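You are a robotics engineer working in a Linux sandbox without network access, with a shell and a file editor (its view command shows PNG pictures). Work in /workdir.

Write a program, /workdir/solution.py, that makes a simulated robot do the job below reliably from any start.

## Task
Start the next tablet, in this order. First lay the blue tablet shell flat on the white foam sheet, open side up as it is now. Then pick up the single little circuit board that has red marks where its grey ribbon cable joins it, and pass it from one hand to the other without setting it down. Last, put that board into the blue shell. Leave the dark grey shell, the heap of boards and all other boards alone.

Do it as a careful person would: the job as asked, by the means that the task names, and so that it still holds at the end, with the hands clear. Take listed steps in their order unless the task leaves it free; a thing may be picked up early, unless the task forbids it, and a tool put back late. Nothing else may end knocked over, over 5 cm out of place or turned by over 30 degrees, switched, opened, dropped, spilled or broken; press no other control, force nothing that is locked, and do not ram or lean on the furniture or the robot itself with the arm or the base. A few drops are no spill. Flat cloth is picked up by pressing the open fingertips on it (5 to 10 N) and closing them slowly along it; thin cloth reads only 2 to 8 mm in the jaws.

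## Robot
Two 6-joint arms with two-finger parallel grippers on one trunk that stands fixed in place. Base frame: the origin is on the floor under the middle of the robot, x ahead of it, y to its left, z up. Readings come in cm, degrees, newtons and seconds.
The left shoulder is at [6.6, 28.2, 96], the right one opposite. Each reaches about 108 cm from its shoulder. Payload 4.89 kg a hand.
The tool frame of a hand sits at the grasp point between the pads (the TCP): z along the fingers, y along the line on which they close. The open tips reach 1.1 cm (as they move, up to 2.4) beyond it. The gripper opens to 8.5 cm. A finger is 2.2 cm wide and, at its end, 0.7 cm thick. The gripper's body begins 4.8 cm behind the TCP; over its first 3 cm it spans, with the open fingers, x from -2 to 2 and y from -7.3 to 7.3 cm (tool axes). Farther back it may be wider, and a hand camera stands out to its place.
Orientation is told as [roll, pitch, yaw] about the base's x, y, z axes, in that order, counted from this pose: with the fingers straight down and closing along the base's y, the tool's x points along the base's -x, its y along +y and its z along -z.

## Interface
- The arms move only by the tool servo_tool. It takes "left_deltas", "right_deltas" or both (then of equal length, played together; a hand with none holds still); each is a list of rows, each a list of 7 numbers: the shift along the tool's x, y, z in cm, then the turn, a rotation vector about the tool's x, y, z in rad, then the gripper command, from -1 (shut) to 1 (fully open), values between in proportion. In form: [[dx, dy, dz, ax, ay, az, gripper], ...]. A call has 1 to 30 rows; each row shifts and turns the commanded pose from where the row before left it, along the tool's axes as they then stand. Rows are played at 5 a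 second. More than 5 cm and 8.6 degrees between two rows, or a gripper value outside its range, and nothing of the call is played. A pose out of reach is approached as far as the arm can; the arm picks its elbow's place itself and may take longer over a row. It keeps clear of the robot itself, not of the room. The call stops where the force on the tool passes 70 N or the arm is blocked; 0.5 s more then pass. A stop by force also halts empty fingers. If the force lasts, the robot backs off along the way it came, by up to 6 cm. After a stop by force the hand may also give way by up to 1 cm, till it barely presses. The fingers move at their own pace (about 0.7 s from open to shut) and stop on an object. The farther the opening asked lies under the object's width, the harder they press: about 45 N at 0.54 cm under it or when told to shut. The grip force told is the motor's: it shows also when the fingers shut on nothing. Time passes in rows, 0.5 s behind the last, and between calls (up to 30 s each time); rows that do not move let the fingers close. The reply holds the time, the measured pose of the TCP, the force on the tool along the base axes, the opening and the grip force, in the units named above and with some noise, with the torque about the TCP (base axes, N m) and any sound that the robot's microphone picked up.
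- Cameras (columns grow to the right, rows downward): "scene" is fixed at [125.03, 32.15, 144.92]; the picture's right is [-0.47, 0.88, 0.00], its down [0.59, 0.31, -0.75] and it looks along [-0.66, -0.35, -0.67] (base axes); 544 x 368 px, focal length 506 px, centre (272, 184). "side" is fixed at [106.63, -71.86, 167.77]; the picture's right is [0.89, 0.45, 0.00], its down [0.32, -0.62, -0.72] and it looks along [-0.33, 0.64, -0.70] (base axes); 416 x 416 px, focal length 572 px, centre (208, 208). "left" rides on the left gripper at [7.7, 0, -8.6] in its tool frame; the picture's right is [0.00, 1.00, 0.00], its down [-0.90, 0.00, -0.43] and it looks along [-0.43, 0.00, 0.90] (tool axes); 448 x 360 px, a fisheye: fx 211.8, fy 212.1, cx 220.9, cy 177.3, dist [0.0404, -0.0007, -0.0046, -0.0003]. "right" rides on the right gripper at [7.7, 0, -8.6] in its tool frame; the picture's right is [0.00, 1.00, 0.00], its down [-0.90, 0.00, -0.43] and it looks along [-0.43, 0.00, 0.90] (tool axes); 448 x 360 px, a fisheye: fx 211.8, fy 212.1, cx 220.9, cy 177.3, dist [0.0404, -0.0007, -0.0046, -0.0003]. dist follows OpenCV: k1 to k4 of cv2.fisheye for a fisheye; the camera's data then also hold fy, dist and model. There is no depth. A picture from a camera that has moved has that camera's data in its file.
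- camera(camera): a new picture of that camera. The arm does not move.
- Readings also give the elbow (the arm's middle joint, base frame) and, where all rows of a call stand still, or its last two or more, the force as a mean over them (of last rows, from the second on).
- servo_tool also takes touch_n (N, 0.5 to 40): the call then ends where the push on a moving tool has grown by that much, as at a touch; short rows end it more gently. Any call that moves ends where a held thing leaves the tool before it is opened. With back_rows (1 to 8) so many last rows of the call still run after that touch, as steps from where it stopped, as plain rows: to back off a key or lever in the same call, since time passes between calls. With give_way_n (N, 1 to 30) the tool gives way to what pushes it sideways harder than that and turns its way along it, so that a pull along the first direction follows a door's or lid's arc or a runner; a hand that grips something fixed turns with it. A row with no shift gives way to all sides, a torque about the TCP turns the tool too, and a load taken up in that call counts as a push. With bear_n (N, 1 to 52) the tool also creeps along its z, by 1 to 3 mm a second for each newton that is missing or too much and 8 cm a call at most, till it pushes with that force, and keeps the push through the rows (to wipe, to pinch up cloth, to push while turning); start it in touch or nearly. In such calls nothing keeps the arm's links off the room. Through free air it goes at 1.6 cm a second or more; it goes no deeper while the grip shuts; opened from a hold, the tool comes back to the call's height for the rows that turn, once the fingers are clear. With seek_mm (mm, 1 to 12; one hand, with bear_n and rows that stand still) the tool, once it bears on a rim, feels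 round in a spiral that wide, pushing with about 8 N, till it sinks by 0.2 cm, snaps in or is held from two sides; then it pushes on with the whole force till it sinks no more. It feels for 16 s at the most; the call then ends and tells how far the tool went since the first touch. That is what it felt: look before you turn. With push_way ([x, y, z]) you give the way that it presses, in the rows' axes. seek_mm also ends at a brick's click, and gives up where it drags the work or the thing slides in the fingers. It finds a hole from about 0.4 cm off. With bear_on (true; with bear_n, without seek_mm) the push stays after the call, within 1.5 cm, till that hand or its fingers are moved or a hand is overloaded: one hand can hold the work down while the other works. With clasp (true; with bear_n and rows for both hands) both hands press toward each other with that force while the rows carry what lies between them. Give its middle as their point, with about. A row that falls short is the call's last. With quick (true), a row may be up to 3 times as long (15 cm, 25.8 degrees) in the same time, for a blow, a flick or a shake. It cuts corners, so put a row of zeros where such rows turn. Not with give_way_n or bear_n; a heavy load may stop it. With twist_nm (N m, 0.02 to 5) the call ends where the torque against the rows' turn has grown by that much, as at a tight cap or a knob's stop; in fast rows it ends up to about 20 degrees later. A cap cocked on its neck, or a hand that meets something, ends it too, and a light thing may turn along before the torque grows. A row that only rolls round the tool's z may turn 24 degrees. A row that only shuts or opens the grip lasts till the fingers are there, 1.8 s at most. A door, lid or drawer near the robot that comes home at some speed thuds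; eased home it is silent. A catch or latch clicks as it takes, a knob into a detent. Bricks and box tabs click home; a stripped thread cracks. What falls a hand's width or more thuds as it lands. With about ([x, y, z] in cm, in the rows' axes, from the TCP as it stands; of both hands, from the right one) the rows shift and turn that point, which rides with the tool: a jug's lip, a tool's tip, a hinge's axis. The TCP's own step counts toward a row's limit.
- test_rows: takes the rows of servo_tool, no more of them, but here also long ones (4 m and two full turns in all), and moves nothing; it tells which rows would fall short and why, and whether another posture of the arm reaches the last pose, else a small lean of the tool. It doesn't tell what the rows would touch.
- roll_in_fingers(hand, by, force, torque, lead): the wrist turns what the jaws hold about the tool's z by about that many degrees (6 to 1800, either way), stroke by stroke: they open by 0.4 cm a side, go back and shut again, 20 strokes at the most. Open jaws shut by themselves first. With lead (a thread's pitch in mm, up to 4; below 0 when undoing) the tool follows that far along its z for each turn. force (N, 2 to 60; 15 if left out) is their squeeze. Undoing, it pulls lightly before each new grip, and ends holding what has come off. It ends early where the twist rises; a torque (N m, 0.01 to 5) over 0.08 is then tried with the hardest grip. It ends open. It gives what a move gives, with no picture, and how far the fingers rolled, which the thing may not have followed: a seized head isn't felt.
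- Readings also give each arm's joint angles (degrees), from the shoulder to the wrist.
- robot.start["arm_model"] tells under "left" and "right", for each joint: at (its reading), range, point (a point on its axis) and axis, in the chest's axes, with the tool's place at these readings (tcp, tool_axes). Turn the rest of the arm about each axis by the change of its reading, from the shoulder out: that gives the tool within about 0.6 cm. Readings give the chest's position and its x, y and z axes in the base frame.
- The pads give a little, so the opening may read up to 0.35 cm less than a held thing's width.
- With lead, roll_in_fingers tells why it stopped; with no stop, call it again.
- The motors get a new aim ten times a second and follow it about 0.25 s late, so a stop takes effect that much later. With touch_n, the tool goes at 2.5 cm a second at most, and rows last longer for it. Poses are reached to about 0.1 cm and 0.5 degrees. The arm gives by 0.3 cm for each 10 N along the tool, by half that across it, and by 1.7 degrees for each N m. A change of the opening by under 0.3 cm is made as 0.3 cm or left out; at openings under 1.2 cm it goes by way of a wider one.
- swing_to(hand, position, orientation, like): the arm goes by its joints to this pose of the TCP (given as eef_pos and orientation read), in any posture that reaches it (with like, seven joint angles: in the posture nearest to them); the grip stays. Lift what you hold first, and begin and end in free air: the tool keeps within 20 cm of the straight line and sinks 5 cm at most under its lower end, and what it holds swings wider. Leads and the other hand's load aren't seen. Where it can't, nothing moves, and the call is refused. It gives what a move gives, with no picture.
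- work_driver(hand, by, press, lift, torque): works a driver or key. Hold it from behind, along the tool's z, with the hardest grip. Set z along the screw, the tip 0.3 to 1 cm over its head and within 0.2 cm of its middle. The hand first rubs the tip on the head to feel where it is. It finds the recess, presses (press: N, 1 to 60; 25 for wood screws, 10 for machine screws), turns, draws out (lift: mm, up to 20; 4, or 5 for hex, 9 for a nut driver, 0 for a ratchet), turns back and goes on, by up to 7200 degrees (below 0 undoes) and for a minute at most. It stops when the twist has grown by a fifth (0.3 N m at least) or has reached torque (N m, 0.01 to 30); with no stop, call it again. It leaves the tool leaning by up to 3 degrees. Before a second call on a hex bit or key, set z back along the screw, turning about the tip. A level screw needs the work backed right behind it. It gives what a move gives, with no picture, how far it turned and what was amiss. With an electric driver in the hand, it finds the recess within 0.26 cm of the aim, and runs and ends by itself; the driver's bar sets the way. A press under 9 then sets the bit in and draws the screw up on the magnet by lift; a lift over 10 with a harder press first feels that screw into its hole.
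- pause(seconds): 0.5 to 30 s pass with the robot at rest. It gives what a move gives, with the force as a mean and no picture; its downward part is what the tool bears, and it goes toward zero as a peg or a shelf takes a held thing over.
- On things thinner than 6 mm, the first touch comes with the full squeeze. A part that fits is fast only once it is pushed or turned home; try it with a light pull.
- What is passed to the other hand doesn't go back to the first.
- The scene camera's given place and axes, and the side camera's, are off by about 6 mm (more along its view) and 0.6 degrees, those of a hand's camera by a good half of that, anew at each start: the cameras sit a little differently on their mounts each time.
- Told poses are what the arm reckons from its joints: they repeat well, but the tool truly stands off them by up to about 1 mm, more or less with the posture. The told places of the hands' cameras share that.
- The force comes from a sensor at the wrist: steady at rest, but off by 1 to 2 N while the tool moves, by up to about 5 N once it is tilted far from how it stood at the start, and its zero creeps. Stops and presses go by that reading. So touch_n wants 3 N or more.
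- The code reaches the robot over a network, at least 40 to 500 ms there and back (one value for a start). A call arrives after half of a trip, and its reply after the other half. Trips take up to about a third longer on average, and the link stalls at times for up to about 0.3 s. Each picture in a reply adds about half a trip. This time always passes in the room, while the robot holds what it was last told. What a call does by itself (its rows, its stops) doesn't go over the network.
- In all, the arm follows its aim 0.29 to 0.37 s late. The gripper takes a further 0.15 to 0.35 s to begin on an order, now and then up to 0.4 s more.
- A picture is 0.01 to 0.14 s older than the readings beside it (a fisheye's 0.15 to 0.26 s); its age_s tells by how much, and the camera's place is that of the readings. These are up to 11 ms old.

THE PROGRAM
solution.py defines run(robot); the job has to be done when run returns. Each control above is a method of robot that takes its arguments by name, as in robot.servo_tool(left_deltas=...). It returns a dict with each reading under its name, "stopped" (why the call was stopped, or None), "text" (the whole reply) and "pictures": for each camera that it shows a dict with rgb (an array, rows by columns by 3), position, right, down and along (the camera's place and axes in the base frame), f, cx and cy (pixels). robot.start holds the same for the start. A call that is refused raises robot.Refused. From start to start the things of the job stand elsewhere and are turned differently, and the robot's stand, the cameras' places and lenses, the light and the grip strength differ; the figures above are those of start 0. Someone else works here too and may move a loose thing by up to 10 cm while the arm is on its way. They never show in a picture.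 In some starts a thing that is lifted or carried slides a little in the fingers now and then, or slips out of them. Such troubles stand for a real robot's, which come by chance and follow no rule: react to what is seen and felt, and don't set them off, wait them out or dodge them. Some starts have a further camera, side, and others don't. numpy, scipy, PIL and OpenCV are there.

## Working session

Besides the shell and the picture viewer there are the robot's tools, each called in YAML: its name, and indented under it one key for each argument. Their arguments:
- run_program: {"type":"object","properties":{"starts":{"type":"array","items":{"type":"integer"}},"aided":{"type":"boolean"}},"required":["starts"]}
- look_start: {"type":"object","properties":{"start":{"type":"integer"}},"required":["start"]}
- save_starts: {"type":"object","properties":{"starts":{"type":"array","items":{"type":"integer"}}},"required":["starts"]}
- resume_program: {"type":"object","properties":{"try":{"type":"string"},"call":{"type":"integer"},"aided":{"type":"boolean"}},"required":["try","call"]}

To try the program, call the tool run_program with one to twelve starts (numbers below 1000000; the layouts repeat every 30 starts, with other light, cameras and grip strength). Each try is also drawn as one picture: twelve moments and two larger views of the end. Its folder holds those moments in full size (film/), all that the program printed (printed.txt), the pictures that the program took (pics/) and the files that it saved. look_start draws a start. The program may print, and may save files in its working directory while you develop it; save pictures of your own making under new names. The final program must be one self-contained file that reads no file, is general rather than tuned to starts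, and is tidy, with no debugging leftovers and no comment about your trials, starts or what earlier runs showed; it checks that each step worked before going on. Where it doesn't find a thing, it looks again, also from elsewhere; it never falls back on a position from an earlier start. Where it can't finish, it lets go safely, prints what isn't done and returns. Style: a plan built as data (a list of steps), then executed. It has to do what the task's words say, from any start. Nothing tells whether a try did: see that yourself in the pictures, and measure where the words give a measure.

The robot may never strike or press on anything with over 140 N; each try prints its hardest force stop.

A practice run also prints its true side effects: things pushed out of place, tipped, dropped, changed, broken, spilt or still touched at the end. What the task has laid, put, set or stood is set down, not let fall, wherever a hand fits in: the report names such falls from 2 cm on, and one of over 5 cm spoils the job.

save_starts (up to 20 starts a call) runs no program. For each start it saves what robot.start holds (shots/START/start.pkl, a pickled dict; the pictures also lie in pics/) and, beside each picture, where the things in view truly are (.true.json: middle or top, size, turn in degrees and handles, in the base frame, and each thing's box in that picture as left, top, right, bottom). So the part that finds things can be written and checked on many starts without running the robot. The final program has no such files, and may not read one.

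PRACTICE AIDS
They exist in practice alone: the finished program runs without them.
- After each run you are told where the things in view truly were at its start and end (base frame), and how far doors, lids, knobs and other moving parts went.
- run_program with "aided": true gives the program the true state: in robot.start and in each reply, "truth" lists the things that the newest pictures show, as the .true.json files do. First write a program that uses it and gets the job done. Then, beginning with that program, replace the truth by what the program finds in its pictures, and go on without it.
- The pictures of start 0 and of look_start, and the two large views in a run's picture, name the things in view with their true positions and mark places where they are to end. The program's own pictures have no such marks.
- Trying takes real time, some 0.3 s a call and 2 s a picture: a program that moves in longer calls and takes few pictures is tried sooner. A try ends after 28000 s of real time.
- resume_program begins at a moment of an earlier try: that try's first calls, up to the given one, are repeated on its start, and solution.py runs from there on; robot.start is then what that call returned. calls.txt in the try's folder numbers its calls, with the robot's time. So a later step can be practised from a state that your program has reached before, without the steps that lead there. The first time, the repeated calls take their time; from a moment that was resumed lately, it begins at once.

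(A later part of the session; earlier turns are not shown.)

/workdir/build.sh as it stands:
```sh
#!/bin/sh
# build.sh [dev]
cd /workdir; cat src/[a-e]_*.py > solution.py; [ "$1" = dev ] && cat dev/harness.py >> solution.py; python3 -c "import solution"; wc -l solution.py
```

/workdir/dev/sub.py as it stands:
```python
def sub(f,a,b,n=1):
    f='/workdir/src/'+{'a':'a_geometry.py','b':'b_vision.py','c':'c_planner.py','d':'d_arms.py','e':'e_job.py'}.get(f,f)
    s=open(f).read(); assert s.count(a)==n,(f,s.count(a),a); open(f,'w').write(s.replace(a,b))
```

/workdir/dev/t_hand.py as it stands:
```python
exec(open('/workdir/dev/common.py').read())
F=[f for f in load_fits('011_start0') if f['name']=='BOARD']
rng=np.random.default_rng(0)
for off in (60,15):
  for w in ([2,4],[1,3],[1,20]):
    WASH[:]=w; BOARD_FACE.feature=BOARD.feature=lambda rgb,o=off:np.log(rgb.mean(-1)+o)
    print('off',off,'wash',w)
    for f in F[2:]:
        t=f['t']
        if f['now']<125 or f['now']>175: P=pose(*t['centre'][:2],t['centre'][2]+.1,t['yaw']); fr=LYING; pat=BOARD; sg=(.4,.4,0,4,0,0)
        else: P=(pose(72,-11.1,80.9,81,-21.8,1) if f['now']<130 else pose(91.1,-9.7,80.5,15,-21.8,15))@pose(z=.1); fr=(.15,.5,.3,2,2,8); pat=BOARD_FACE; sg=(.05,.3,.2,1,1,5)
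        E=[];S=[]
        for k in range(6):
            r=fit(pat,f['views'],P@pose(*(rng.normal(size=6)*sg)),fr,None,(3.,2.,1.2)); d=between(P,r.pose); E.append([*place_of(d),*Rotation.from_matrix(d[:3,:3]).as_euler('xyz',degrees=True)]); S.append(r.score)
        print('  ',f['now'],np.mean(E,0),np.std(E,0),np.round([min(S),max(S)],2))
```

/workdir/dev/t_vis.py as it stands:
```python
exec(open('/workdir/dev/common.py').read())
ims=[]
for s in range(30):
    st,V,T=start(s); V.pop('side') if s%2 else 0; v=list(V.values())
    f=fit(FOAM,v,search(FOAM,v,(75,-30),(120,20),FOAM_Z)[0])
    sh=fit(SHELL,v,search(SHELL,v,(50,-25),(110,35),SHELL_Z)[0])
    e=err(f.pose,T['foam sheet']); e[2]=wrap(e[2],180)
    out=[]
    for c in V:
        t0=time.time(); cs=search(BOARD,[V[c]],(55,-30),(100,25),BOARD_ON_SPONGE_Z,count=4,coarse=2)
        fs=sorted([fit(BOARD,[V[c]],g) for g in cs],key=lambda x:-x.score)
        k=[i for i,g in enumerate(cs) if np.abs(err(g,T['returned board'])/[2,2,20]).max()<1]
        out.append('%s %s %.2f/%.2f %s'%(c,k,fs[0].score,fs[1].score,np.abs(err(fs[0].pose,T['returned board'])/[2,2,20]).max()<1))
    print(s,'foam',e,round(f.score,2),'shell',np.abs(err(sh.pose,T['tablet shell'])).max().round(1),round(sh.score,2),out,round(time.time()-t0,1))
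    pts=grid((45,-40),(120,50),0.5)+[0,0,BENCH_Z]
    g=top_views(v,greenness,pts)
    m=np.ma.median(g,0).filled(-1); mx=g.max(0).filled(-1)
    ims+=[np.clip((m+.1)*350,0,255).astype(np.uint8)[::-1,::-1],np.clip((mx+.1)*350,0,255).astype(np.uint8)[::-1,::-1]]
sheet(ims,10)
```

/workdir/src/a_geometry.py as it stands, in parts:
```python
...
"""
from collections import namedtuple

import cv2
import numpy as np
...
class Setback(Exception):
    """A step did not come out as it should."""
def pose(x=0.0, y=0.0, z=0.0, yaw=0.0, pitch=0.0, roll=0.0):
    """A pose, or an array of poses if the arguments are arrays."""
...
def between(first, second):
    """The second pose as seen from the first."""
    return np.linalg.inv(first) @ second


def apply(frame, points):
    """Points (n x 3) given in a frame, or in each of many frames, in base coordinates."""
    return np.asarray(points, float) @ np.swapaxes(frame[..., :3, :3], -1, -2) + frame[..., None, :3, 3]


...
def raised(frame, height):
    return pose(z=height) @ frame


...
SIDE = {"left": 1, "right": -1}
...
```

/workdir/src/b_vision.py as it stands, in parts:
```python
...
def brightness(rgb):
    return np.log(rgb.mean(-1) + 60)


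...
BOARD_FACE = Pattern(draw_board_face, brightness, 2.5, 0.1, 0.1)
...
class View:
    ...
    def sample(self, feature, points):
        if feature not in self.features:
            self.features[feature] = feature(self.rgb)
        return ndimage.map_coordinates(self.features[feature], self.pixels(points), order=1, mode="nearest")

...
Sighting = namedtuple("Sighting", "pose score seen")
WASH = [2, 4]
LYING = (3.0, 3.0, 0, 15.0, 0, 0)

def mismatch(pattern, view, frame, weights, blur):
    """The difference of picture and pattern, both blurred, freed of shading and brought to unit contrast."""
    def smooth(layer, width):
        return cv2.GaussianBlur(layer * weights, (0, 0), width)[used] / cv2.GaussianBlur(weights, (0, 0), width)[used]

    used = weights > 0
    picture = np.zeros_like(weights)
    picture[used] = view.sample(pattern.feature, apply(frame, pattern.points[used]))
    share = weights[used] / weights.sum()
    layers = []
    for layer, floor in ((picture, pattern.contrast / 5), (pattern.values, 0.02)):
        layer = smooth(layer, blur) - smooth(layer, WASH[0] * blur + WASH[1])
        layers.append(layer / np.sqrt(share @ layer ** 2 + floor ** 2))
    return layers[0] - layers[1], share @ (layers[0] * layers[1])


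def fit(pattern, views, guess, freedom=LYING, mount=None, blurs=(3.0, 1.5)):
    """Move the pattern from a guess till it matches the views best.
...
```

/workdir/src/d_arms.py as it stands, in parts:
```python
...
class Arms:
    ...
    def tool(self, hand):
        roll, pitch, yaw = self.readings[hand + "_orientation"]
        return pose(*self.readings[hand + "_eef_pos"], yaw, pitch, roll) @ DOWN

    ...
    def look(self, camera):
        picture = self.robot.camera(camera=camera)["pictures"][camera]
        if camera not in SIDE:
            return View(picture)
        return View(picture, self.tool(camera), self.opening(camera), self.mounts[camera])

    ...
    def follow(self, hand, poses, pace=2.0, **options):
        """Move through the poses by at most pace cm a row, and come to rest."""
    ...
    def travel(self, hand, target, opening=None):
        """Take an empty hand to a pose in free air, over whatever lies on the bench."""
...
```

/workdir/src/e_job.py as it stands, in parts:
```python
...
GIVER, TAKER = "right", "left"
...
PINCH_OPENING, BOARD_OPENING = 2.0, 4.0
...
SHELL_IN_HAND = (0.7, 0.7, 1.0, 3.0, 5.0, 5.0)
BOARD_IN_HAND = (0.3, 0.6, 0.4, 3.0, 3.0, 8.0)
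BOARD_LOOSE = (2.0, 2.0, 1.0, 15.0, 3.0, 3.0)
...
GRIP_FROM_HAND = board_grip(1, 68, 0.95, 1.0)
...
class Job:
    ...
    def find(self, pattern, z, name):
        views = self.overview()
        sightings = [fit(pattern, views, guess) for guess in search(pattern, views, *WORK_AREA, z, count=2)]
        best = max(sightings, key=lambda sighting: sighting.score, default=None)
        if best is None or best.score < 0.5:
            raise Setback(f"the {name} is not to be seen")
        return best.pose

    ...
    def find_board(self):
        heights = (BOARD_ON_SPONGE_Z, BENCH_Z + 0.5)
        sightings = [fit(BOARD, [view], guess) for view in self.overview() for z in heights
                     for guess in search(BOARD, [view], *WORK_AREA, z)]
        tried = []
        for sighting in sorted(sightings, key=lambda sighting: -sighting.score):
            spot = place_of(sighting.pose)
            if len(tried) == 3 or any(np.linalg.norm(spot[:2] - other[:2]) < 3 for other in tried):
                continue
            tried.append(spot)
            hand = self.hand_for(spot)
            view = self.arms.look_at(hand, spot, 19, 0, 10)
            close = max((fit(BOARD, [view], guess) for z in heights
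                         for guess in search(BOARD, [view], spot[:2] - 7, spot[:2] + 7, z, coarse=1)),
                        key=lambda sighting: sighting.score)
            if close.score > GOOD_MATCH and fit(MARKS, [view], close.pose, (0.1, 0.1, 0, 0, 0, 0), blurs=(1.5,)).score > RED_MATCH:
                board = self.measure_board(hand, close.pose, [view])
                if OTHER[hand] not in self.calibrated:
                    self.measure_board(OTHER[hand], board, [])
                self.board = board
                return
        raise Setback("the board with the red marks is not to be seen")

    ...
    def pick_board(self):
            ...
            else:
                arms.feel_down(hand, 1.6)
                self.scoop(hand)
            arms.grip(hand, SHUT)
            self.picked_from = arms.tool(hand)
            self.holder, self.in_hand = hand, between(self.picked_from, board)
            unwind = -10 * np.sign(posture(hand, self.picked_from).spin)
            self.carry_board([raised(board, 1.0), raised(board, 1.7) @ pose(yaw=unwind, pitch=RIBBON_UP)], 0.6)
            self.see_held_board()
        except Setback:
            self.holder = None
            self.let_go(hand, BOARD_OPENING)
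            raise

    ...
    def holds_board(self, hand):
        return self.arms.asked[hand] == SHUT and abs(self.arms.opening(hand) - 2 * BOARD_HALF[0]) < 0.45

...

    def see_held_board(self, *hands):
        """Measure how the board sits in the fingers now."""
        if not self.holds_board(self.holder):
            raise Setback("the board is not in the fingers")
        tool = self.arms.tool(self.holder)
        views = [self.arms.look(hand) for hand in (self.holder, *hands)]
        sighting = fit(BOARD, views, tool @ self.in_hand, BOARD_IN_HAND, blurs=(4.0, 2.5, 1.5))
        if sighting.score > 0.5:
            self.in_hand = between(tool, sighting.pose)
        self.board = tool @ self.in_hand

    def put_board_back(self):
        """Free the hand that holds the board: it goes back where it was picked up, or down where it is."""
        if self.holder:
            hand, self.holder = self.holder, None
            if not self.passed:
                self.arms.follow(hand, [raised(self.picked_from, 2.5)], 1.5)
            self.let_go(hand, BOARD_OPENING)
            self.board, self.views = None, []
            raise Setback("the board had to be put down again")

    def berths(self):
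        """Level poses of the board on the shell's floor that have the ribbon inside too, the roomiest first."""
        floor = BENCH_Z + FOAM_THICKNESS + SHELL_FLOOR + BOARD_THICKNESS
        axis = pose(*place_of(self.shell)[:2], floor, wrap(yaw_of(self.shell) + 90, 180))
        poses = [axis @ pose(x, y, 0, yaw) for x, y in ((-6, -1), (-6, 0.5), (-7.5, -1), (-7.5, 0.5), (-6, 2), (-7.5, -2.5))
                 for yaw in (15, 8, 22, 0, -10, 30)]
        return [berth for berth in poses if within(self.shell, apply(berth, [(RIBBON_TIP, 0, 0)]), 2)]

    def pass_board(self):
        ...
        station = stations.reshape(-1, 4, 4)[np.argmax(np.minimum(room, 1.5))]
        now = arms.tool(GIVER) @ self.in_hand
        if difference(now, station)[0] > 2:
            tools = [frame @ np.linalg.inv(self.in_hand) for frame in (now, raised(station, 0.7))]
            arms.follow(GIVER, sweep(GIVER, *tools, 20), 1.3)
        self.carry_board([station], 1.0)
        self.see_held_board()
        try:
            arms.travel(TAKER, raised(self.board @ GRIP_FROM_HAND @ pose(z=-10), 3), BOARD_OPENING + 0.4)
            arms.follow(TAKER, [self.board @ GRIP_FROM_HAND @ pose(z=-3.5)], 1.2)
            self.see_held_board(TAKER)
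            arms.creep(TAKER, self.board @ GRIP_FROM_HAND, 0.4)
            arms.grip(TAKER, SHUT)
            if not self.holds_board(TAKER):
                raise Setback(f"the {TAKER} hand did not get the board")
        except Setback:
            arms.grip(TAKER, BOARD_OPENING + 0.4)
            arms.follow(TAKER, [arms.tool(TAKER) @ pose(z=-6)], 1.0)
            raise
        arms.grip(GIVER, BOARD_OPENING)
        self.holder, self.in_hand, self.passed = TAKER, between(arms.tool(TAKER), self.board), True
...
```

```bash
cd /workdir; python3 - <<'EOF'
exec(open('/workdir/dev/sub.py').read())
s=open('src/b_vision.py').read()
old=s[s.index('    """The difference of picture and pattern, both blurred, freed'):s.index('    return layers[0] - layers[1]')]
sub('b',old,'''    """The difference of picture and pattern, both blurred, freed of shading and brought to unit contrast."""
    used = weights > 0
    picture = np.zeros_like(weights)
    picture[used] = view.sample(pattern.feature, apply(frame, pattern.points[used]))
    cover = cv2.GaussianBlur(weights, (0, 0), blur)[used]
    share = weights[used] / weights.sum()
    ramps = pattern.points[used] + [0, 0, 1]
    layers = []
    for layer, floor in ((picture, pattern.contrast / 3), (pattern.values, 0.02)):
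        layer = cv2.GaussianBlur(layer * weights, (0, 0), blur)[used] / cover
        layer = layer - ramps @ np.linalg.solve(ramps.T * share @ ramps, ramps.T @ (share * layer))
        layers.append(layer / np.sqrt(share @ layer ** 2 + floor ** 2))
''')
sub('b','WASH = [2, 4]\n','')
sub('b','rgb.mean(-1) + 60','rgb.mean(-1) + 30')
s=open('src/e_job.py').read()
old=s[s.index('    def see_held_board'):s.index('    def put_board_back')]
sub('e',old,'''    def check_held(self):
        if not self.holds_board(self.holder):
            raise Setback("the board is not in the fingers")
        self.board = self.arms.tool(self.holder) @ self.in_hand

    def see_held_board(self):
        """Measure with both hands' cameras how the board sits in the fingers; it may have slid."""
        self.check_held()
        views = [self.arms.look(hand) for hand in SIDE]
        best = Sighting(self.board, 0, 0)
        for y, z, roll in SLIDES:
            if best.score < 0.75:
                guess = self.board @ pose(0, y, z, roll=roll)
                best = max(best, fit(BOARD_FACE, views, guess, BOARD_IN_HAND, blurs=(3.0, 2.0, 1.2)), key=score_of)
        if best.score < 0.55:
            raise Setback("the board does not show in the fingers")
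        self.board, self.in_hand = best.pose, between(self.arms.tool(self.holder), best.pose)

''')
sub('e','BOARD_IN_HAND = (0.3, 0.6, 0.4, 3.0, 3.0, 8.0)','BOARD_IN_HAND = (0.2, 0.5, 0.4, 2.0, 2.0, 8.0)\nSLIDES = [(y, z, roll) for roll in (0, -15, 15, -30) for y in (0, 0.7, -0.7) for z in (0, -0.6)]')
sub('e','''            self.see_held_board()
        except Setback:
            self.holder = None''','''            self.check_held()
        except Setback:
            self.holder = self.board = None''')
sub('e','''        self.see_held_board()
        try:''','''        self.check_held()
        try:''')
sub('e','''            arms.travel(TAKER, raised(self.board @ GRIP_FROM_HAND @ pose(z=-10), 3), BOARD_OPENING + 0.4)
            arms.follow(TAKER, [self.board @ GRIP_FROM_HAND @ pose(z=-3.5)], 1.2)
            self.see_held_board(TAKER)
''','''            arms.travel(TAKER, raised(self.board @ GRIP_FROM_HAND @ pose(z=-10), 3), BOARD_OPENING + 0.4)
            for distance in (5.0, 2.5):
                arms.follow(TAKER, [self.board @ GRIP_FROM_HAND @ pose(z=-distance)], 1.0)
                self.see_held_board()
''')
sub('e','''        self.see_held_board()
        grip = np''','''        self.check_held()
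        grip = np''')
sub('e','key=lambda sighting: sighting.score','key=score_of',2)
sub('e','key=lambda sighting: -sighting.score','key=score_of, reverse=True')
sub('b','LYING = (3.0','score_of = attrgetter("score")\nLYING = (3.0')
sub('a','from collections import namedtuple\n','from collections import namedtuple\nfrom operator import attrgetter\n')
sub('e','for x, y in ((-6, -1), (-6, 0.5), (-7.5, -1), (-7.5, 0.5), (-6, 2), (-7.5, -2.5))','for x, y in ((-4.5, -1), (-4.5, 0.5), (-6, -1), (-6, 0.5), (-7.5, -1), (-6, 2), (-7.5, -2.5))')
EOF
sed -i 's/for off in (60,15)/for off in (30,)/; s/for w in (\[2,4\],\[1,3\],\[1,20\])/for w in (0,)/; s/WASH\[:\]=w; //' dev/t_hand.py; python3 dev/t_hand.py; python3 dev/t_vis.py | cut -c1-200 | head -12; ./build.sh dev
```

```text
off 30 wash 0
   118.2 [ 0.05  0.11  0.    0.    0.   -0.98] [0.   0.   0.   0.   0.   0.03] [0.91 0.91]
   120.9 [0.06 0.2  0.   0.   0.   0.06] [0.   0.   0.   0.   0.   0.01] [0.9 0.9]
   129.5 [ 0.12  0.38 -0.25  4.24 -2.1  -0.34] [0.   0.05 0.06 0.48 0.48 0.26] [0.83 0.84]
   135.8 [-0.11  0.59 -0.46  3.24  1.35 -0.43] [0.   0.12 0.15 1.02 0.23 0.2 ] [0.87 0.87]
   143.3 [-0.08  0.09  0.16 -0.44 -0.34 -1.05] [0.   0.   0.   0.03 0.09 0.06] [0.82 0.82]
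   157.9 [-0.11  0.02 -0.11 -0.65 -0.32  0.59] [0.01 0.5  0.17 0.92 0.4  0.64] [-0.3   0.88]
   180.4 [-0.1   0.23  0.    0.    0.   -3.79] [0.18 0.52 0.   0.   0.   8.46] [0.24 0.94]
0 foam [-0.32  0.78  0.56] 0.91 shell 1.0 0.83 ['scene [0] 0.84/0.55 True', 'right [0] 0.84/0.42 True', 'left [1] 0.60/0.53 True', 'side [0] 0.93/0.42 True'] 0.3
1 foam [-0.65 -0.63  0.84] 0.91 shell 0.9 0.91 ['scene [0] 0.85/0.42 True', 'right [0] 0.85/0.32 True', 'left [0] 0.51/0.33 True'] 0.5
2 foam [-0.15  0.12  0.73] 0.83 shell 0.4 0.78 ['scene [0] 0.86/0.38 True', 'right [0] 0.87/0.39 True', 'left [3] 0.52/0.51 False', 'side [0] 0.94/0.35 True'] 0.4
3 foam [ 0.32 -0.   -0.11] 0.95 shell 0.5 0.88 ['scene [0] 0.93/0.48 True', 'right [0] 0.85/0.48 True', 'left [0] 0.81/0.39 True'] 0.6
4 foam [-0.46  0.1   0.89] 0.91 shell 0.4 0.84 ['scene [0] 0.92/0.43 True', 'right [0] 0.89/0.38 True', 'left [0] 0.72/0.49 True', 'side [0] 0.89/0.53 True'] 0.3
5 foam [-0.41 -0.43 -2.52] 0.8 shell 1.0 0.73 ['scene [0] 0.84/0.46 True', 'right [0] 0.84/0.53 True', 'left [] 0.56/0.46 False'] 0.6
6 foam [-2.09 -1.41  1.47] 0.72 shell 1.1 0.77 ['scene [] 0.78/0.52 False', 'right [0] 0.85/0.47 True', 'left [0] 0.65/0.47 True', 'side [0] 0.91/0.42 True'] 0.3
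7 foam [ 0.2  -0.83  1.63] 0.85 shell 0.3 0.82 ['scene [0] 0.87/0.44 True', 'right [0] 0.91/0.30 True', 'left [] 0.48/0.43 False'] 0.5
8 foam [-0.78 -0.78  0.5 ] 0.93 shell 0.8 0.87 ['scene [0] 0.76/0.44 True', 'right [0] 0.87/0.45 True', 'left [0] 0.69/0.56 True', 'side [0] 0.92/0.43 True'] 0.4
9 foam [0.2  0.4  1.38] 0.89 shell 0.4 0.87 ['scene [0] 0.81/0.47 True', 'right [0] 0.86/0.47 True', 'left [0] 0.72/0.49 True'] 0.5
10 foam [-0.48 -0.4   0.17] 0.88 shell 0.9 0.89 ['scene [0] 0.94/0.55 True', 'right [0] 0.90/0.50 True', 'left [0] 0.77/0.46 True', 'side [0] 0.84/0.56 True'] 0.3
11 foam [ 0.7  -0.06  0.39] 0.82 shell 0.2 0.87 ['scene [0] 0.93/0.44 True', 'right [0] 0.87/0.41 True', 'left [0] 0.66/0.51 True'] 0.6
1167 solution.py
```

run_program:
  starts: [1,2,3,4,5,6]
  aided: true

```text
start 1: the program ran to its end; ended at 264 s after 105 calls; force stops 0; side effects: returned board was let fall 4 cm into its place; picture: runs/012_start1/film.png
truly, at the start (base frame, cm): tablet shell middle [91.8, 15.0, 76.4], turned 5.0 degrees; foam sheet middle [102.1, -13.3, 76.0], its own corners [[86.8, -3.6, 76.1], [88.9, -22.3, 76.1], [117.4, -23.0, 75.8], [115.3, -4.2, 75.8]], 100% lying open; returned board middle [77.0, -16.0, 79.4], turned 90.0 degrees; screw shaker middle [74.0, 28.5, 77.5], turned -70.0 degrees; ribbon cable middle [77.0, -11.4, 79.2], turned to 2.0 degrees (shut 0.0, open 120.0); sponge middle [77.0, -16.0, 77.6]; earth cord middle [75.8, -24.7, 76.2]; ribbon cable middle [77.0, -4.9, 78.5], turned to 8.3 degrees (shut 0.0, open 120.0); strap snap middle [85.2, -23.2, 77.0], turned 134.0 degrees; wrist strap middle [87.8, -25.9, 77.1], its own corners [[85.4, -23.7, 76.1], [85.7, -23.4, 76.1], [85.7, -23.4, 78.2],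 [85.5, -23.7, 78.2]], 17% lying open; tweezer leg middle [76.5, -57.4, 96.9], turned to -0.0 degrees (shut 0.0, open 3.0); ribbon cable middle [85.4, -38.8, 77.5], turned to -8.6 degrees (shut 0.0, open 120.0)
truly, at the end (base frame, cm): tablet shell middle [102.4, -12.6, 76.5], turned -91.0 degrees; foam sheet middle [102.1, -13.3, 76.0], its own corners [[86.8, -3.6, 76.1], [88.9, -22.3, 76.1], [117.4, -22.9, 75.8], [115.3, -4.2, 75.8]], 100% lying open; returned board middle [94.2, -14.5, 76.8], turned 39.0 degrees; screw shaker middle [74.0, 28.5, 77.5], turned -70.0 degrees; earth cord middle [75.8, -24.7, 76.2]; sponge middle [77.0, -16.2, 77.6]
truly, parts that move: ribbon cable turns from 0 (shut) to 120 (open) degrees: 2 at the start, 2 to 2 on the way, 2 at the end; ribbon cable turns from 0 (shut) to 120 (open) degrees: 8.3 at the start, 8.3 to 8.7 on the way, 8.7 at the end; tweezer leg turns from 0 (shut) to 3 (open) degrees: -0 at the start, -0 to -0 on the way, -0 at the end; ribbon cable turns from 0 (shut) to 120 (open) degrees: -8.6 at the start, -8.6 to -8.6 on the way, -8.6 at the end; emergency stop slides from 0 (shut) to 6 (open) mm: 0 at the start, 0 to 0 on the way, 0 at the end; belt stop button slides from 0 (shut) to 4 (open) mm: -0 at the start, -0 to -0 on the way, -0 at the end; belt speed dial turns from 0 (shut) to 90 (open) degrees: 0 at the start, 0 to 0 on the way, 0 at the end; ribbon cable turns from 0 (shut) to 120 (open) degrees: -0.2 at the start, -0.2 to -0.2 on the way, -0.2 at the end
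Trying to pass the board to the other hand: the right arm stopped: stopped in row 21 (right hand): the held thing left the tool; the commanded pose is now the measured one.
Trying to pick up the board: the right hand cannot get at the board.
Trying to pick up the board: the right hand cannot get at the board.
Trying to pick up the board: the right hand cannot get at the board.
Trying to pick up the board: the right hand cannot get at the board.
Trying to pick up the board: the right hand cannot get at the board.
Trying to pick up the board: the right hand cannot get at the board.
Trying to pick up the board: the right hand cannot get at the board.
Not done: pick up the board; pass the board to the other hand; put the board into the shell; check the result and clear the hands.

start 2: the program ran to its end; ended at 196 s after 84 calls; force stops 0; side effects: none; picture: runs/012_start2/film.png
truly, at the start (base frame, cm): tablet shell middle [77.3, 11.8, 76.4], turned 92.0 degrees; foam sheet middle [97.1, -13.3, 76.0], its own corners [[81.8, -3.6, 76.1], [83.9, -22.3, 76.1], [112.4, -23.0, 75.8], [110.3, -4.2, 75.8]], 100% lying open; returned board middle [72.0, -16.0, 79.4], turned 90.0 degrees; ribbon cable middle [72.0, -11.4, 79.2], turned to 2.0 degrees (shut 0.0, open 120.0); sponge middle [72.0, -16.0, 77.6]; ribbon cable middle [72.0, -4.9, 78.5], turned to 8.3 degrees (shut 0.0, open 120.0); earth cord middle [70.8, -24.7, 76.2]; screw shaker middle [69.0, 28.5, 77.5], turned -70.0 degrees; strap snap middle [80.2, -23.2, 77.0], turned 134.0 degrees; wrist strap middle [82.8, -25.9, 77.1], its own corners [[80.4, -23.7, 76.1], [80.7, -23.4, 76.1], [80.7, -23.4, 78.2], [80.5, -23.7, 78.2]], 17% lying open; steel bracket middle [74.9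, -52.4, 96.6], turned -115.0 degrees; ribbon cable middle [80.4, -38.8, 77.5], turned to -8.6 degrees (shut 0.0, open 120.0); ribbon cable middle [78.6, -40.8, 76.1], turned to -0.9 degrees (shut 0.0, open 120.0); ribbon cable middle [77.4, -42.6, 76.7], turned to -0.7 degrees (shut 0.0, open 120.0); charging board middle [85.1, -35.6, 76.3], turned -135.0 degrees; ribbon cable middle [81.9, -38.9, 76.2], turned to 0.5 degrees (shut 0.0, open 120.0)
truly, at the end (base frame, cm): tablet shell middle [97.1, -13.0, 76.5], turned 91.0 degrees; foam sheet middle [97.1, -13.3, 76.0], its own corners [[81.8, -3.6, 76.1], [83.9, -22.4, 76.1], [112.4, -22.9, 75.8], [110.3, -4.2, 75.8]], 100% lying open; returned board middle [92.5, -14.1, 76.5], turned 16.0 degrees; screw shaker middle [69.0, 28.5, 77.5], turned -70.0 degrees; earth cord middle [70.8, -24.7, 76.2]; sponge middle [72.0, -15.8, 77.6]; steel bracket middle [74.9, -52.4, 96.6], turned -115.0 degrees; tweezers middle [71.8, -57.4, 96.9], turned -56.0 degrees; strap snap middle [80.2, -23.2, 77.0], turned 134.0 degrees; ribbon cable middle [77.4, -42.6, 76.7], turned to -0.7 degrees (shut 0.0, open 120.0); ribbon cable middle [80.4, -38.8, 77.5], turned to -8.6 degrees (shut 0.0, open 120.0); wrist strap middle [82.8, -25.9, 77.1], its own corners [[80.4, -23.7, 76.1], [80.7, -23.4, 76.1], [80.7, -23.4, 78.2], [80.5, -23.7, 78.2]], 17% lying open; ribbon cable middle [78.6, -40.8, 76.1], turned to -0.9 degrees (shut 0.0, open 120.0); ribbon cable middle [77.2, -43.6, 76.1], turned to -0.4 degrees (shut 0.0, open 120.0); ribbon cable middle [79.1, -42.9, 76.8], turned to -3.1 degrees (shut 0.0, open 120.0); ribbon cable middle [78.7, -43.8, 76.8], turned to -2.8 degrees (shut 0.0, open 120.0)
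truly, parts that move: ribbon cable turns from 0 (shut) to 120 (open) degrees: 2 at the start, 2 to 2.2 on the way, 2.2 at the end; ribbon cable turns from 0 (shut) to 120 (open) degrees: 8.3 at the start, 8.3 to 8.8 on the way, 8.8 at the end; ribbon cable turns from 0 (shut) to 120 (open) degrees: -8.6 at the start, -8.6 to -8.6 on the way, -8.6 at the end; ribbon cable turns from 0 (shut) to 120 (open) degrees: -0.9 at the start, -0.9 to -0.9 on the way, -0.9 at the end; ribbon cable turns from 0 (shut) to 120 (open) degrees: -0.7 at the start, -0.7 to -0.7 on the way, -0.7 at the end; ribbon cable turns from 0 (shut) to 120 (open) degrees: 0.5 at the start, 0.5 to 0.5 on the way, 0.5 at the end; tweezer leg turns from 0 (shut) to 3 (open) degrees: -0 at the start, -0 to -0 on the way, -0 at the end; emergency stop slides from 0 (shut) to 6 (open) mm: 0 at the start, 0 to 0 on the way, 0 at the end
Done: the shell lies on the foam, and the board, passed from hand to hand, lies in the shell.

start 3: the program ran to its end; ended at 219 s after 85 calls; force stops 0; side effects: none; picture: runs/012_start3/film.png
truly, at the start (base frame, cm): tablet shell middle [73.2, 15.4, 76.4], turned -4.0 degrees; foam sheet middle [97.1, -3.3, 76.0], its own corners [[81.8, 6.4, 76.1], [83.9, -12.3, 76.1], [112.4, -13.0, 75.8], [110.3, 5.8, 75.8]], 100% lying open; returned board middle [72.0, -6.0, 79.4], turned 90.0 degrees; screw shaker middle [69.0, 38.5, 77.5], turned -70.0 degrees; ribbon cable middle [72.0, -1.4, 79.2], turned to 2.0 degrees (shut 0.0, open 120.0); sponge middle [72.0, -6.0, 77.6]; earth cord middle [70.8, -14.7, 76.2]; ribbon cable middle [72.0, 5.1, 78.5], turned to 8.3 degrees (shut 0.0, open 120.0); steel bracket middle [74.9, -42.4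, 96.6], turned -115.0 degrees; strap snap middle [80.2, -13.2, 77.0], turned 134.0 degrees; wrist strap middle [82.8, -15.9, 77.1], its own corners [[80.4, -13.7, 76.1], [80.7, -13.4, 76.1], [80.7, -13.4, 78.2], [80.5, -13.7, 78.2]], 17% lying open; tweezer leg middle [71.5, -47.4, 96.9], turned to -0.0 degrees (shut 0.0, open 3.0); tweezers middle [71.8, -47.4, 96.9], turned -56.0 degrees; ribbon cable middle [80.4, -28.8, 77.5], turned to -8.6 degrees (shut 0.0, open 120.0); ribbon cable middle [77.4, -32.6, 76.7], turned to -0.7 degrees (shut 0.0, open 120.0); ribbon cable middle [78.6, -30.8, 76.1], turned to -0.9 degrees (shut 0.0, open 120.0)
truly, at the end (base frame, cm): tablet shell middle [97.1, -2.6, 76.5], turned -89.0 degrees; foam sheet middle [97.1, -3.3, 76.0], its own corners [[81.8, 6.4, 76.1], [83.9, -12.3, 76.1], [112.4, -12.9, 75.8], [110.3, 5.8, 75.8]], 100% lying open; returned board middle [92.6, -3.7, 76.5], turned 16.0 degrees; tweezers middle [71.8, -47.4, 96.9], turned -56.0 degrees; screw shaker middle [69.0, 38.5, 77.5], turned -70.0 degrees; earth cord middle [70.8, -14.7, 76.2]; cover tray middle [74.0, -53.2, 94.4], turned 91.0 degrees; foam tray middle [74.4, -53.6, 90.3], turned -89.0 degrees; ribbon cable middle [77.4, -32.6, 76.7], turned to -0.7 degrees (shut 0.0, open 120.0); sponge middle [72.0, -6.0, 77.6]; ribbon cable middle [77.2, -33.6, 76.1], turned to -0.4 degrees (shut 0.0, open 120.0); ribbon cable middle [78.7, -33.8, 76.8], turned to -2.8 degrees (shut 0.0, open 120.0); ribbon cable middle [78.6, -30.8, 76.1], turned to -0.9 degrees (shut 0.0, open 120.0); ribbon cable middle [79.1, -32.9, 76.8], turned to -3.1 degrees (shut 0.0, open 120.0); ribbon cable middle [80.4, -28.8, 77.5], turned to -8.6 degrees (shut 0.0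, open 120.0); foam tray middle [75.0, -53.3, 86.2], turned -90.0 degrees
truly, parts that move: ribbon cable turns from 0 (shut) to 120 (open) degrees: 2 at the start, -2.1 to 2.2 on the way, -2.1 at the end; ribbon cable turns from 0 (shut) to 120 (open) degrees: 8.3 at the start, 8.3 to 8.7 on the way, 8.7 at the end; tweezer leg turns from 0 (shut) to 3 (open) degrees: -0 at the start, -0 to -0 on the way, -0 at the end; ribbon cable turns from 0 (shut) to 120 (open) degrees: -8.6 at the start, -8.6 to -8.6 on the way, -8.6 at the end; ribbon cable turns from 0 (shut) to 120 (open) degrees: -0.7 at the start, -0.7 to -0.7 on the way, -0.7 at the end; ribbon cable turns from 0 (shut) to 120 (open) degrees: -0.9 at the start, -0.9 to -0.9 on the way, -0.9 at the end; ribbon cable turns from 0 (shut) to 120 (open) degrees: -0.4 at the start, -0.4 to -0.4 on the way, -0.4 at the end; emergency stop slides from 0 (shut) to 6 (open) mm: 0 at the start, 0 to 0 on the way, 0 at the end
Done: the shell lies on the foam, and the board, passed from hand to hand, lies in the shell.

start 4: the program ran to its end; ended at 190 s after 85 calls; force stops 0; side effects: none; picture: runs/012_start4/film.png
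truly, at the start (base frame, cm): tablet shell middle [63.4, 4.8, 76.4], turned 165.0 degrees; foam sheet middle [92.1, -13.3, 76.0], its own corners [[76.8, -3.6, 76.1], [78.9, -22.3, 76.1], [107.4, -23.0, 75.8], [105.3, -4.2, 75.8]], 100% lying open; returned board middle [67.0, -16.0, 79.4], turned 90.0 degrees; screw shaker middle [64.0, 28.5, 77.5], turned -70.0 degrees; steel bracket middle [69.9, -52.4, 96.6], turned -115.0 degrees; earth cord middle [65.8, -24.7, 76.2]; sponge middle [67.0, -16.0, 77.6]; ribbon cable middle [67.0, -11.4, 79.2], turned to 2.0 degrees (shut 0.0, open 120.0); strap snap middle [75.2, -23.2, 77.0], turned 134.0 degrees; tweezer leg middle [66.5, -57.4, 96.9], turned to -0.0 degrees (shut 0.0, open 3.0); wrist strap middle [77.8, -25.9, 77.1], its own corners [[75.4, -23.7, 76.1], [75.7, -23.4, 76.1], [75.7, -23.4, 78.2], [75.5, -23.7, 78.2]], 17% lying open; tweezers middle [66.8, -57.4, 96.9], turned -56.0 degrees; ribbon cable middle [75.4, -38.8, 77.5], turned to -8.6 degrees (shut 0.0, open 120.0); ribbon cable middle [72.4, -42.6, 76.7], turned to -0.7 degrees (shut 0.0, open 120.0); ribbon cable middle [73.6, -40.8, 76.1], turned to -0.9 degrees (shut 0.0, open 120.0); ribbon cable middle [67.0, -4.9, 78.5], turned to 8.3 degrees (shut 0.0, open 120.0)
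truly, at the end (base frame, cm): tablet shell middle [92.5, -12.9, 76.5], turned 90.0 degrees; foam sheet middle [92.1, -13.3, 76.0], its own corners [[76.8, -3.6, 76.1], [78.9, -22.3, 76.1], [107.4, -23.0, 75.8], [105.3, -4.2, 75.8]], 100% lying open; returned board middle [87.9, -14.2, 76.5], turned 16.0 degrees; screw shaker middle [64.0, 28.5, 77.5], turned -70.0 degrees; earth cord middle [65.8, -24.7, 76.2]; sponge middle [67.0, -16.0, 77.6]; tweezer leg middle [66.5, -57.4, 96.9], turned to -0.0 degrees (shut 0.0, open 3.0); tweezers middle [66.8, -57.4, 96.9], turned -56.0 degrees; strap snap middle [75.2, -23.2, 77.0], turned 134.0 degrees; wrist strap middle [77.8, -25.9, 77.1], its own corners [[75.4, -23.7, 76.1], [75.7, -23.4, 76.1], [75.7, -23.4, 78.2], [75.5, -23.7, 78.2]], 17% lying open; ribbon cable middle [75.4, -38.8, 77.5], turned to -8.6 degrees (shut 0.0, open 120.0); ribbon cable middle [72.4, -42.6, 76.7], turned to -0.7 degrees (shut 0.0, open 120.0); ribbon cable middle [73.6, -40.8, 76.1], turned to -0.9 degrees (shut 0.0, open 120.0); ribbon cable middle [72.2, -43.6, 76.1], turned to -0.4 degrees (shut 0.0, open 120.0); ribbon cable middle [74.1, -42.9, 76.8], turned to -3.1 degrees (shut 0.0, open 120.0); ribbon cable middle [73.7, -43.8, 76.8], turned to -2.8 degrees (shut 0.0, open 120.0)
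truly, parts that move: ribbon cable turns from 0 (shut) to 120 (open) degrees: 2 at the start, 2 to 2.1 on the way, 2.1 at the end; tweezer leg turns from 0 (shut) to 3 (open) degrees: -0 at the start, -0 to -0 on the way, -0 at the end; ribbon cable turns from 0 (shut) to 120 (open) degrees: -8.6 at the start, -8.6 to -8.6 on the way, -8.6 at the end; ribbon cable turns from 0 (shut) to 120 (open) degrees: -0.7 at the start, -0.7 to -0.7 on the way, -0.7 at the end; ribbon cable turns from 0 (shut) to 120 (open) degrees: -0.9 at the start, -0.9 to -0.9 on the way, -0.9 at the end; ribbon cable turns from 0 (shut) to 120 (open) degrees: 8.3 at the start, 8.3 to 8.7 on the way, 8.7 at the end; emergency stop slides from 0 (shut) to 6 (open) mm: 0 at the start, 0 to 0 on the way, 0 at the end; belt stop button slides from 0 (shut) to 4 (open) mm: -0 at the start, -0 to -0 on the way, -0 at the end
Done: the shell lies on the foam, and the board, passed from hand to hand, lies in the shell.

start 5: the program ran to its end; ended at 187 s after 84 calls; force stops 0; side effects: none; picture: runs/012_start5/film.png
truly, at the start (base frame, cm): tablet shell middle [69.4, 19.2, 76.4], turned 82.0 degrees; foam sheet middle [97.1, -3.3, 76.0], its own corners [[81.8, 6.4, 76.1], [83.9, -12.3, 76.1], [112.4, -13.0, 75.8], [110.3, 5.8, 75.8]], 100% lying open; returned board middle [72.0, -6.0, 79.4], turned 90.0 degrees; earth cord middle [70.8, -14.7, 76.2]; sponge middle [72.0, -6.0, 77.6]; ribbon cable middle [72.0, -1.4, 79.2], turned to 2.0 degrees (shut 0.0, open 120.0); steel bracket middle [74.9, -42.4, 96.6], turned -115.0 degrees; screw shaker middle [69.0, 38.5, 77.5], turned -70.0 degrees; strap snap middle [80.2, -13.2, 77.0], turned 134.0 degrees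; ribbon cable middle [72.0, 5.1, 78.5], turned to 8.3 degrees (shut 0.0, open 120.0); wrist strap middle [82.8, -15.9, 77.1], its own corners [[80.4, -13.7, 76.1], [80.7, -13.4, 76.1], [80.7, -13.4, 78.2], [80.5, -13.7, 78.2]], 17% lying open; tweezer leg middle [71.5, -47.4, 96.9], turned to -0.0 degrees (shut 0.0, open 3.0); tweezers middle [71.8, -47.4, 96.9], turned -56.0 degrees; ribbon cable middle [80.4, -28.8, 77.5], turned to -8.6 degrees (shut 0.0, open 120.0); ribbon cable middle [77.4, -32.6, 76.7], turned to -0.7 degrees (shut 0.0, open 120.0); ribbon cable middle [78.6, -30.8, 76.1], turned to -0.9 degrees (shut 0.0, open 120.0)
truly, at the end (base frame, cm): tablet shell middle [97.2, -2.9, 76.5], turned 91.0 degrees; foam sheet middle [97.1, -3.3, 76.0], its own corners [[81.8, 6.4, 76.1], [83.9, -12.3, 76.1], [112.4, -12.9, 75.8], [110.3, 5.8, 75.8]], 100% lying open; returned board middle [92.6, -4.0, 76.5], turned 15.0 degrees; tweezers middle [71.8, -47.4, 96.9], turned -56.0 degrees; screw shaker middle [69.0, 38.5, 77.5], turned -70.0 degrees; cover tray middle [74.0, -53.2, 94.4], turned 91.0 degrees; earth cord middle [70.8, -14.7, 76.2]; foam tray middle [74.4, -53.6, 90.3], turned -89.0 degrees; ribbon cable middle [77.4, -32.6, 76.7], turned to -0.7 degrees (shut 0.0, open 120.0); sponge middle [72.0, -6.0, 77.6]; ribbon cable middle [77.2, -33.6, 76.1], turned to -0.4 degrees (shut 0.0, open 120.0); ribbon cable middle [78.7, -33.8, 76.8], turned to -2.8 degrees (shut 0.0, open 120.0); ribbon cable middle [78.6, -30.8, 76.1], turned to -0.9 degrees (shut 0.0, open 120.0); ribbon cable middle [79.1, -32.9, 76.8], turned to -3.1 degrees (shut 0.0, open 120.0); ribbon cable middle [80.4, -28.8, 77.5], turned to -8.6 degrees (shut 0.0, open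 120.0); foam tray middle [75.0, -53.3, 86.2], turned -90.0 degrees
truly, parts that move: ribbon cable turns from 0 (shut) to 120 (open) degrees: 2 at the start, 2 to 2 on the way, 2 at the end; ribbon cable turns from 0 (shut) to 120 (open) degrees: 8.3 at the start, 8.3 to 8.7 on the way, 8.7 at the end; tweezer leg turns from 0 (shut) to 3 (open) degrees: -0 at the start, -0 to -0 on the way, -0 at the end; ribbon cable turns from 0 (shut) to 120 (open) degrees: -8.6 at the start, -8.6 to -8.6 on the way, -8.6 at the end; ribbon cable turns from 0 (shut) to 120 (open) degrees: -0.7 at the start, -0.7 to -0.7 on the way, -0.7 at the end; ribbon cable turns from 0 (shut) to 120 (open) degrees: -0.9 at the start, -0.9 to -0.9 on the way, -0.9 at the end; ribbon cable turns from 0 (shut) to 120 (open) degrees: -0.4 at the start, -0.4 to -0.4 on the way, -0.4 at the end; ribbon cable turns from 0 (shut) to 120 (open) degrees: -2.8 at the start, -2.8 to -2.8 on the way, -2.8 at the end
Done: the shell lies on the foam, and the board, passed from hand to hand, lies in the shell.

start 6: the program ran to its end; ended at 184 s after 84 calls; force stops 0; side effects: none; picture: runs/012_start6/film.png
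truly, at the start (base frame, cm): tablet shell middle [86.9, 14.4, 76.4], turned -92.0 degrees; foam sheet middle [102.1, -8.3, 76.0], its own corners [[86.8, 1.4, 76.1], [88.9, -17.3, 76.1], [117.4, -18.0, 75.8], [115.3, 0.8, 75.8]], 100% lying open; returned board middle [77.0, -11.0, 79.4], turned 90.0 degrees; steel bracket middle [79.9, -47.4, 96.6], turned -115.0 degrees; earth cord middle [75.8, -19.7, 76.2]; tweezer leg middle [76.5, -52.4, 96.9], turned to -0.0 degrees (shut 0.0, open 3.0); tweezers middle [76.8, -52.4, 96.9], turned -56.0 degrees; ribbon cable middle [85.4, -33.8, 77.5], turned to -8.6 degrees (shut 0.0, open 120.0); sponge middle [77.0, -11.0, 77.6]; ribbon cable middle [82.4, -37.6, 76.7], turned to -0.7 degrees (shut 0.0, open 120.0); strap snap middle [85.2, -18.2, 77.0], turned 134.0 degrees; ribbon cable middle [83.6, -35.8, 76.1], turned to -0.9 degrees (shut 0.0, open 120.0); ribbon cable middle [84.1, -37.9, 76.8], turned to -3.1 degrees (shut 0.0, open 120.0); ribbon cable middle [82.2, -38.6, 76.1], turned to -0.4 degrees (shut 0.0, open 120.0); ribbon cable middle [83.7, -38.8, 76.8], turned to -2.8 degrees (shut 0.0, open 120.0); wrist strap middle [87.8, -20.9, 77.1], its own corners [[85.4, -18.7, 76.1], [85.7, -18.4, 76.1], [85.7, -18.4, 78.2], [85.5, -18.7, 78.2]], 17% lying open
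truly, at the end (base frame, cm): tablet shell middle [102.4, -7.8, 76.5], turned -90.0 degrees; foam sheet middle [102.1, -8.3, 76.0], its own corners [[86.8, 1.4, 76.1], [88.9, -17.3, 76.1], [117.4, -17.9, 75.8], [115.3, 0.8, 75.8]], 100% lying open; returned board middle [96.2, -8.9, 76.5], turned 22.0 degrees; screw shaker middle [74.0, 33.5, 77.5], turned -70.0 degrees; tweezers middle [76.8, -52.4, 96.9], turned -56.0 degrees; earth cord middle [75.8, -19.7, 76.2]; sponge middle [77.0, -11.1, 77.6]; cover tray middle [79.0, -58.2, 94.4], turned 91.0 degrees
truly, parts that move: tweezer leg turns from 0 (shut) to 3 (open) degrees: -0 at the start, -0 to -0 on the way, -0 at the end; ribbon cable turns from 0 (shut) to 120 (open) degrees: -8.6 at the start, -8.6 to -8.6 on the way, -8.6 at the end; ribbon cable turns from 0 (shut) to 120 (open) degrees: -0.7 at the start, -0.7 to -0.7 on the way, -0.7 at the end; ribbon cable turns from 0 (shut) to 120 (open) degrees: -0.9 at the start, -0.9 to -0.9 on the way, -0.9 at the end; ribbon cable turns from 0 (shut) to 120 (open) degrees: -3.1 at the start, -3.1 to -3.1 on the way, -3.1 at the end; ribbon cable turns from 0 (shut) to 120 (open) degrees: -0.4 at the start, -0.4 to -0.4 on the way, -0.4 at the end; ribbon cable turns from 0 (shut) to 120 (open) degrees: -2.8 at the start, -2.8 to -2.8 on the way, -2.8 at the end; ribbon cable turns from 0 (shut) to 120 (open) degrees: 2 at the start, 2 to 2 on the way, 2 at the end
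Done: the shell lies on the foam, and the board, passed from hand to hand, lies in the shell.
```

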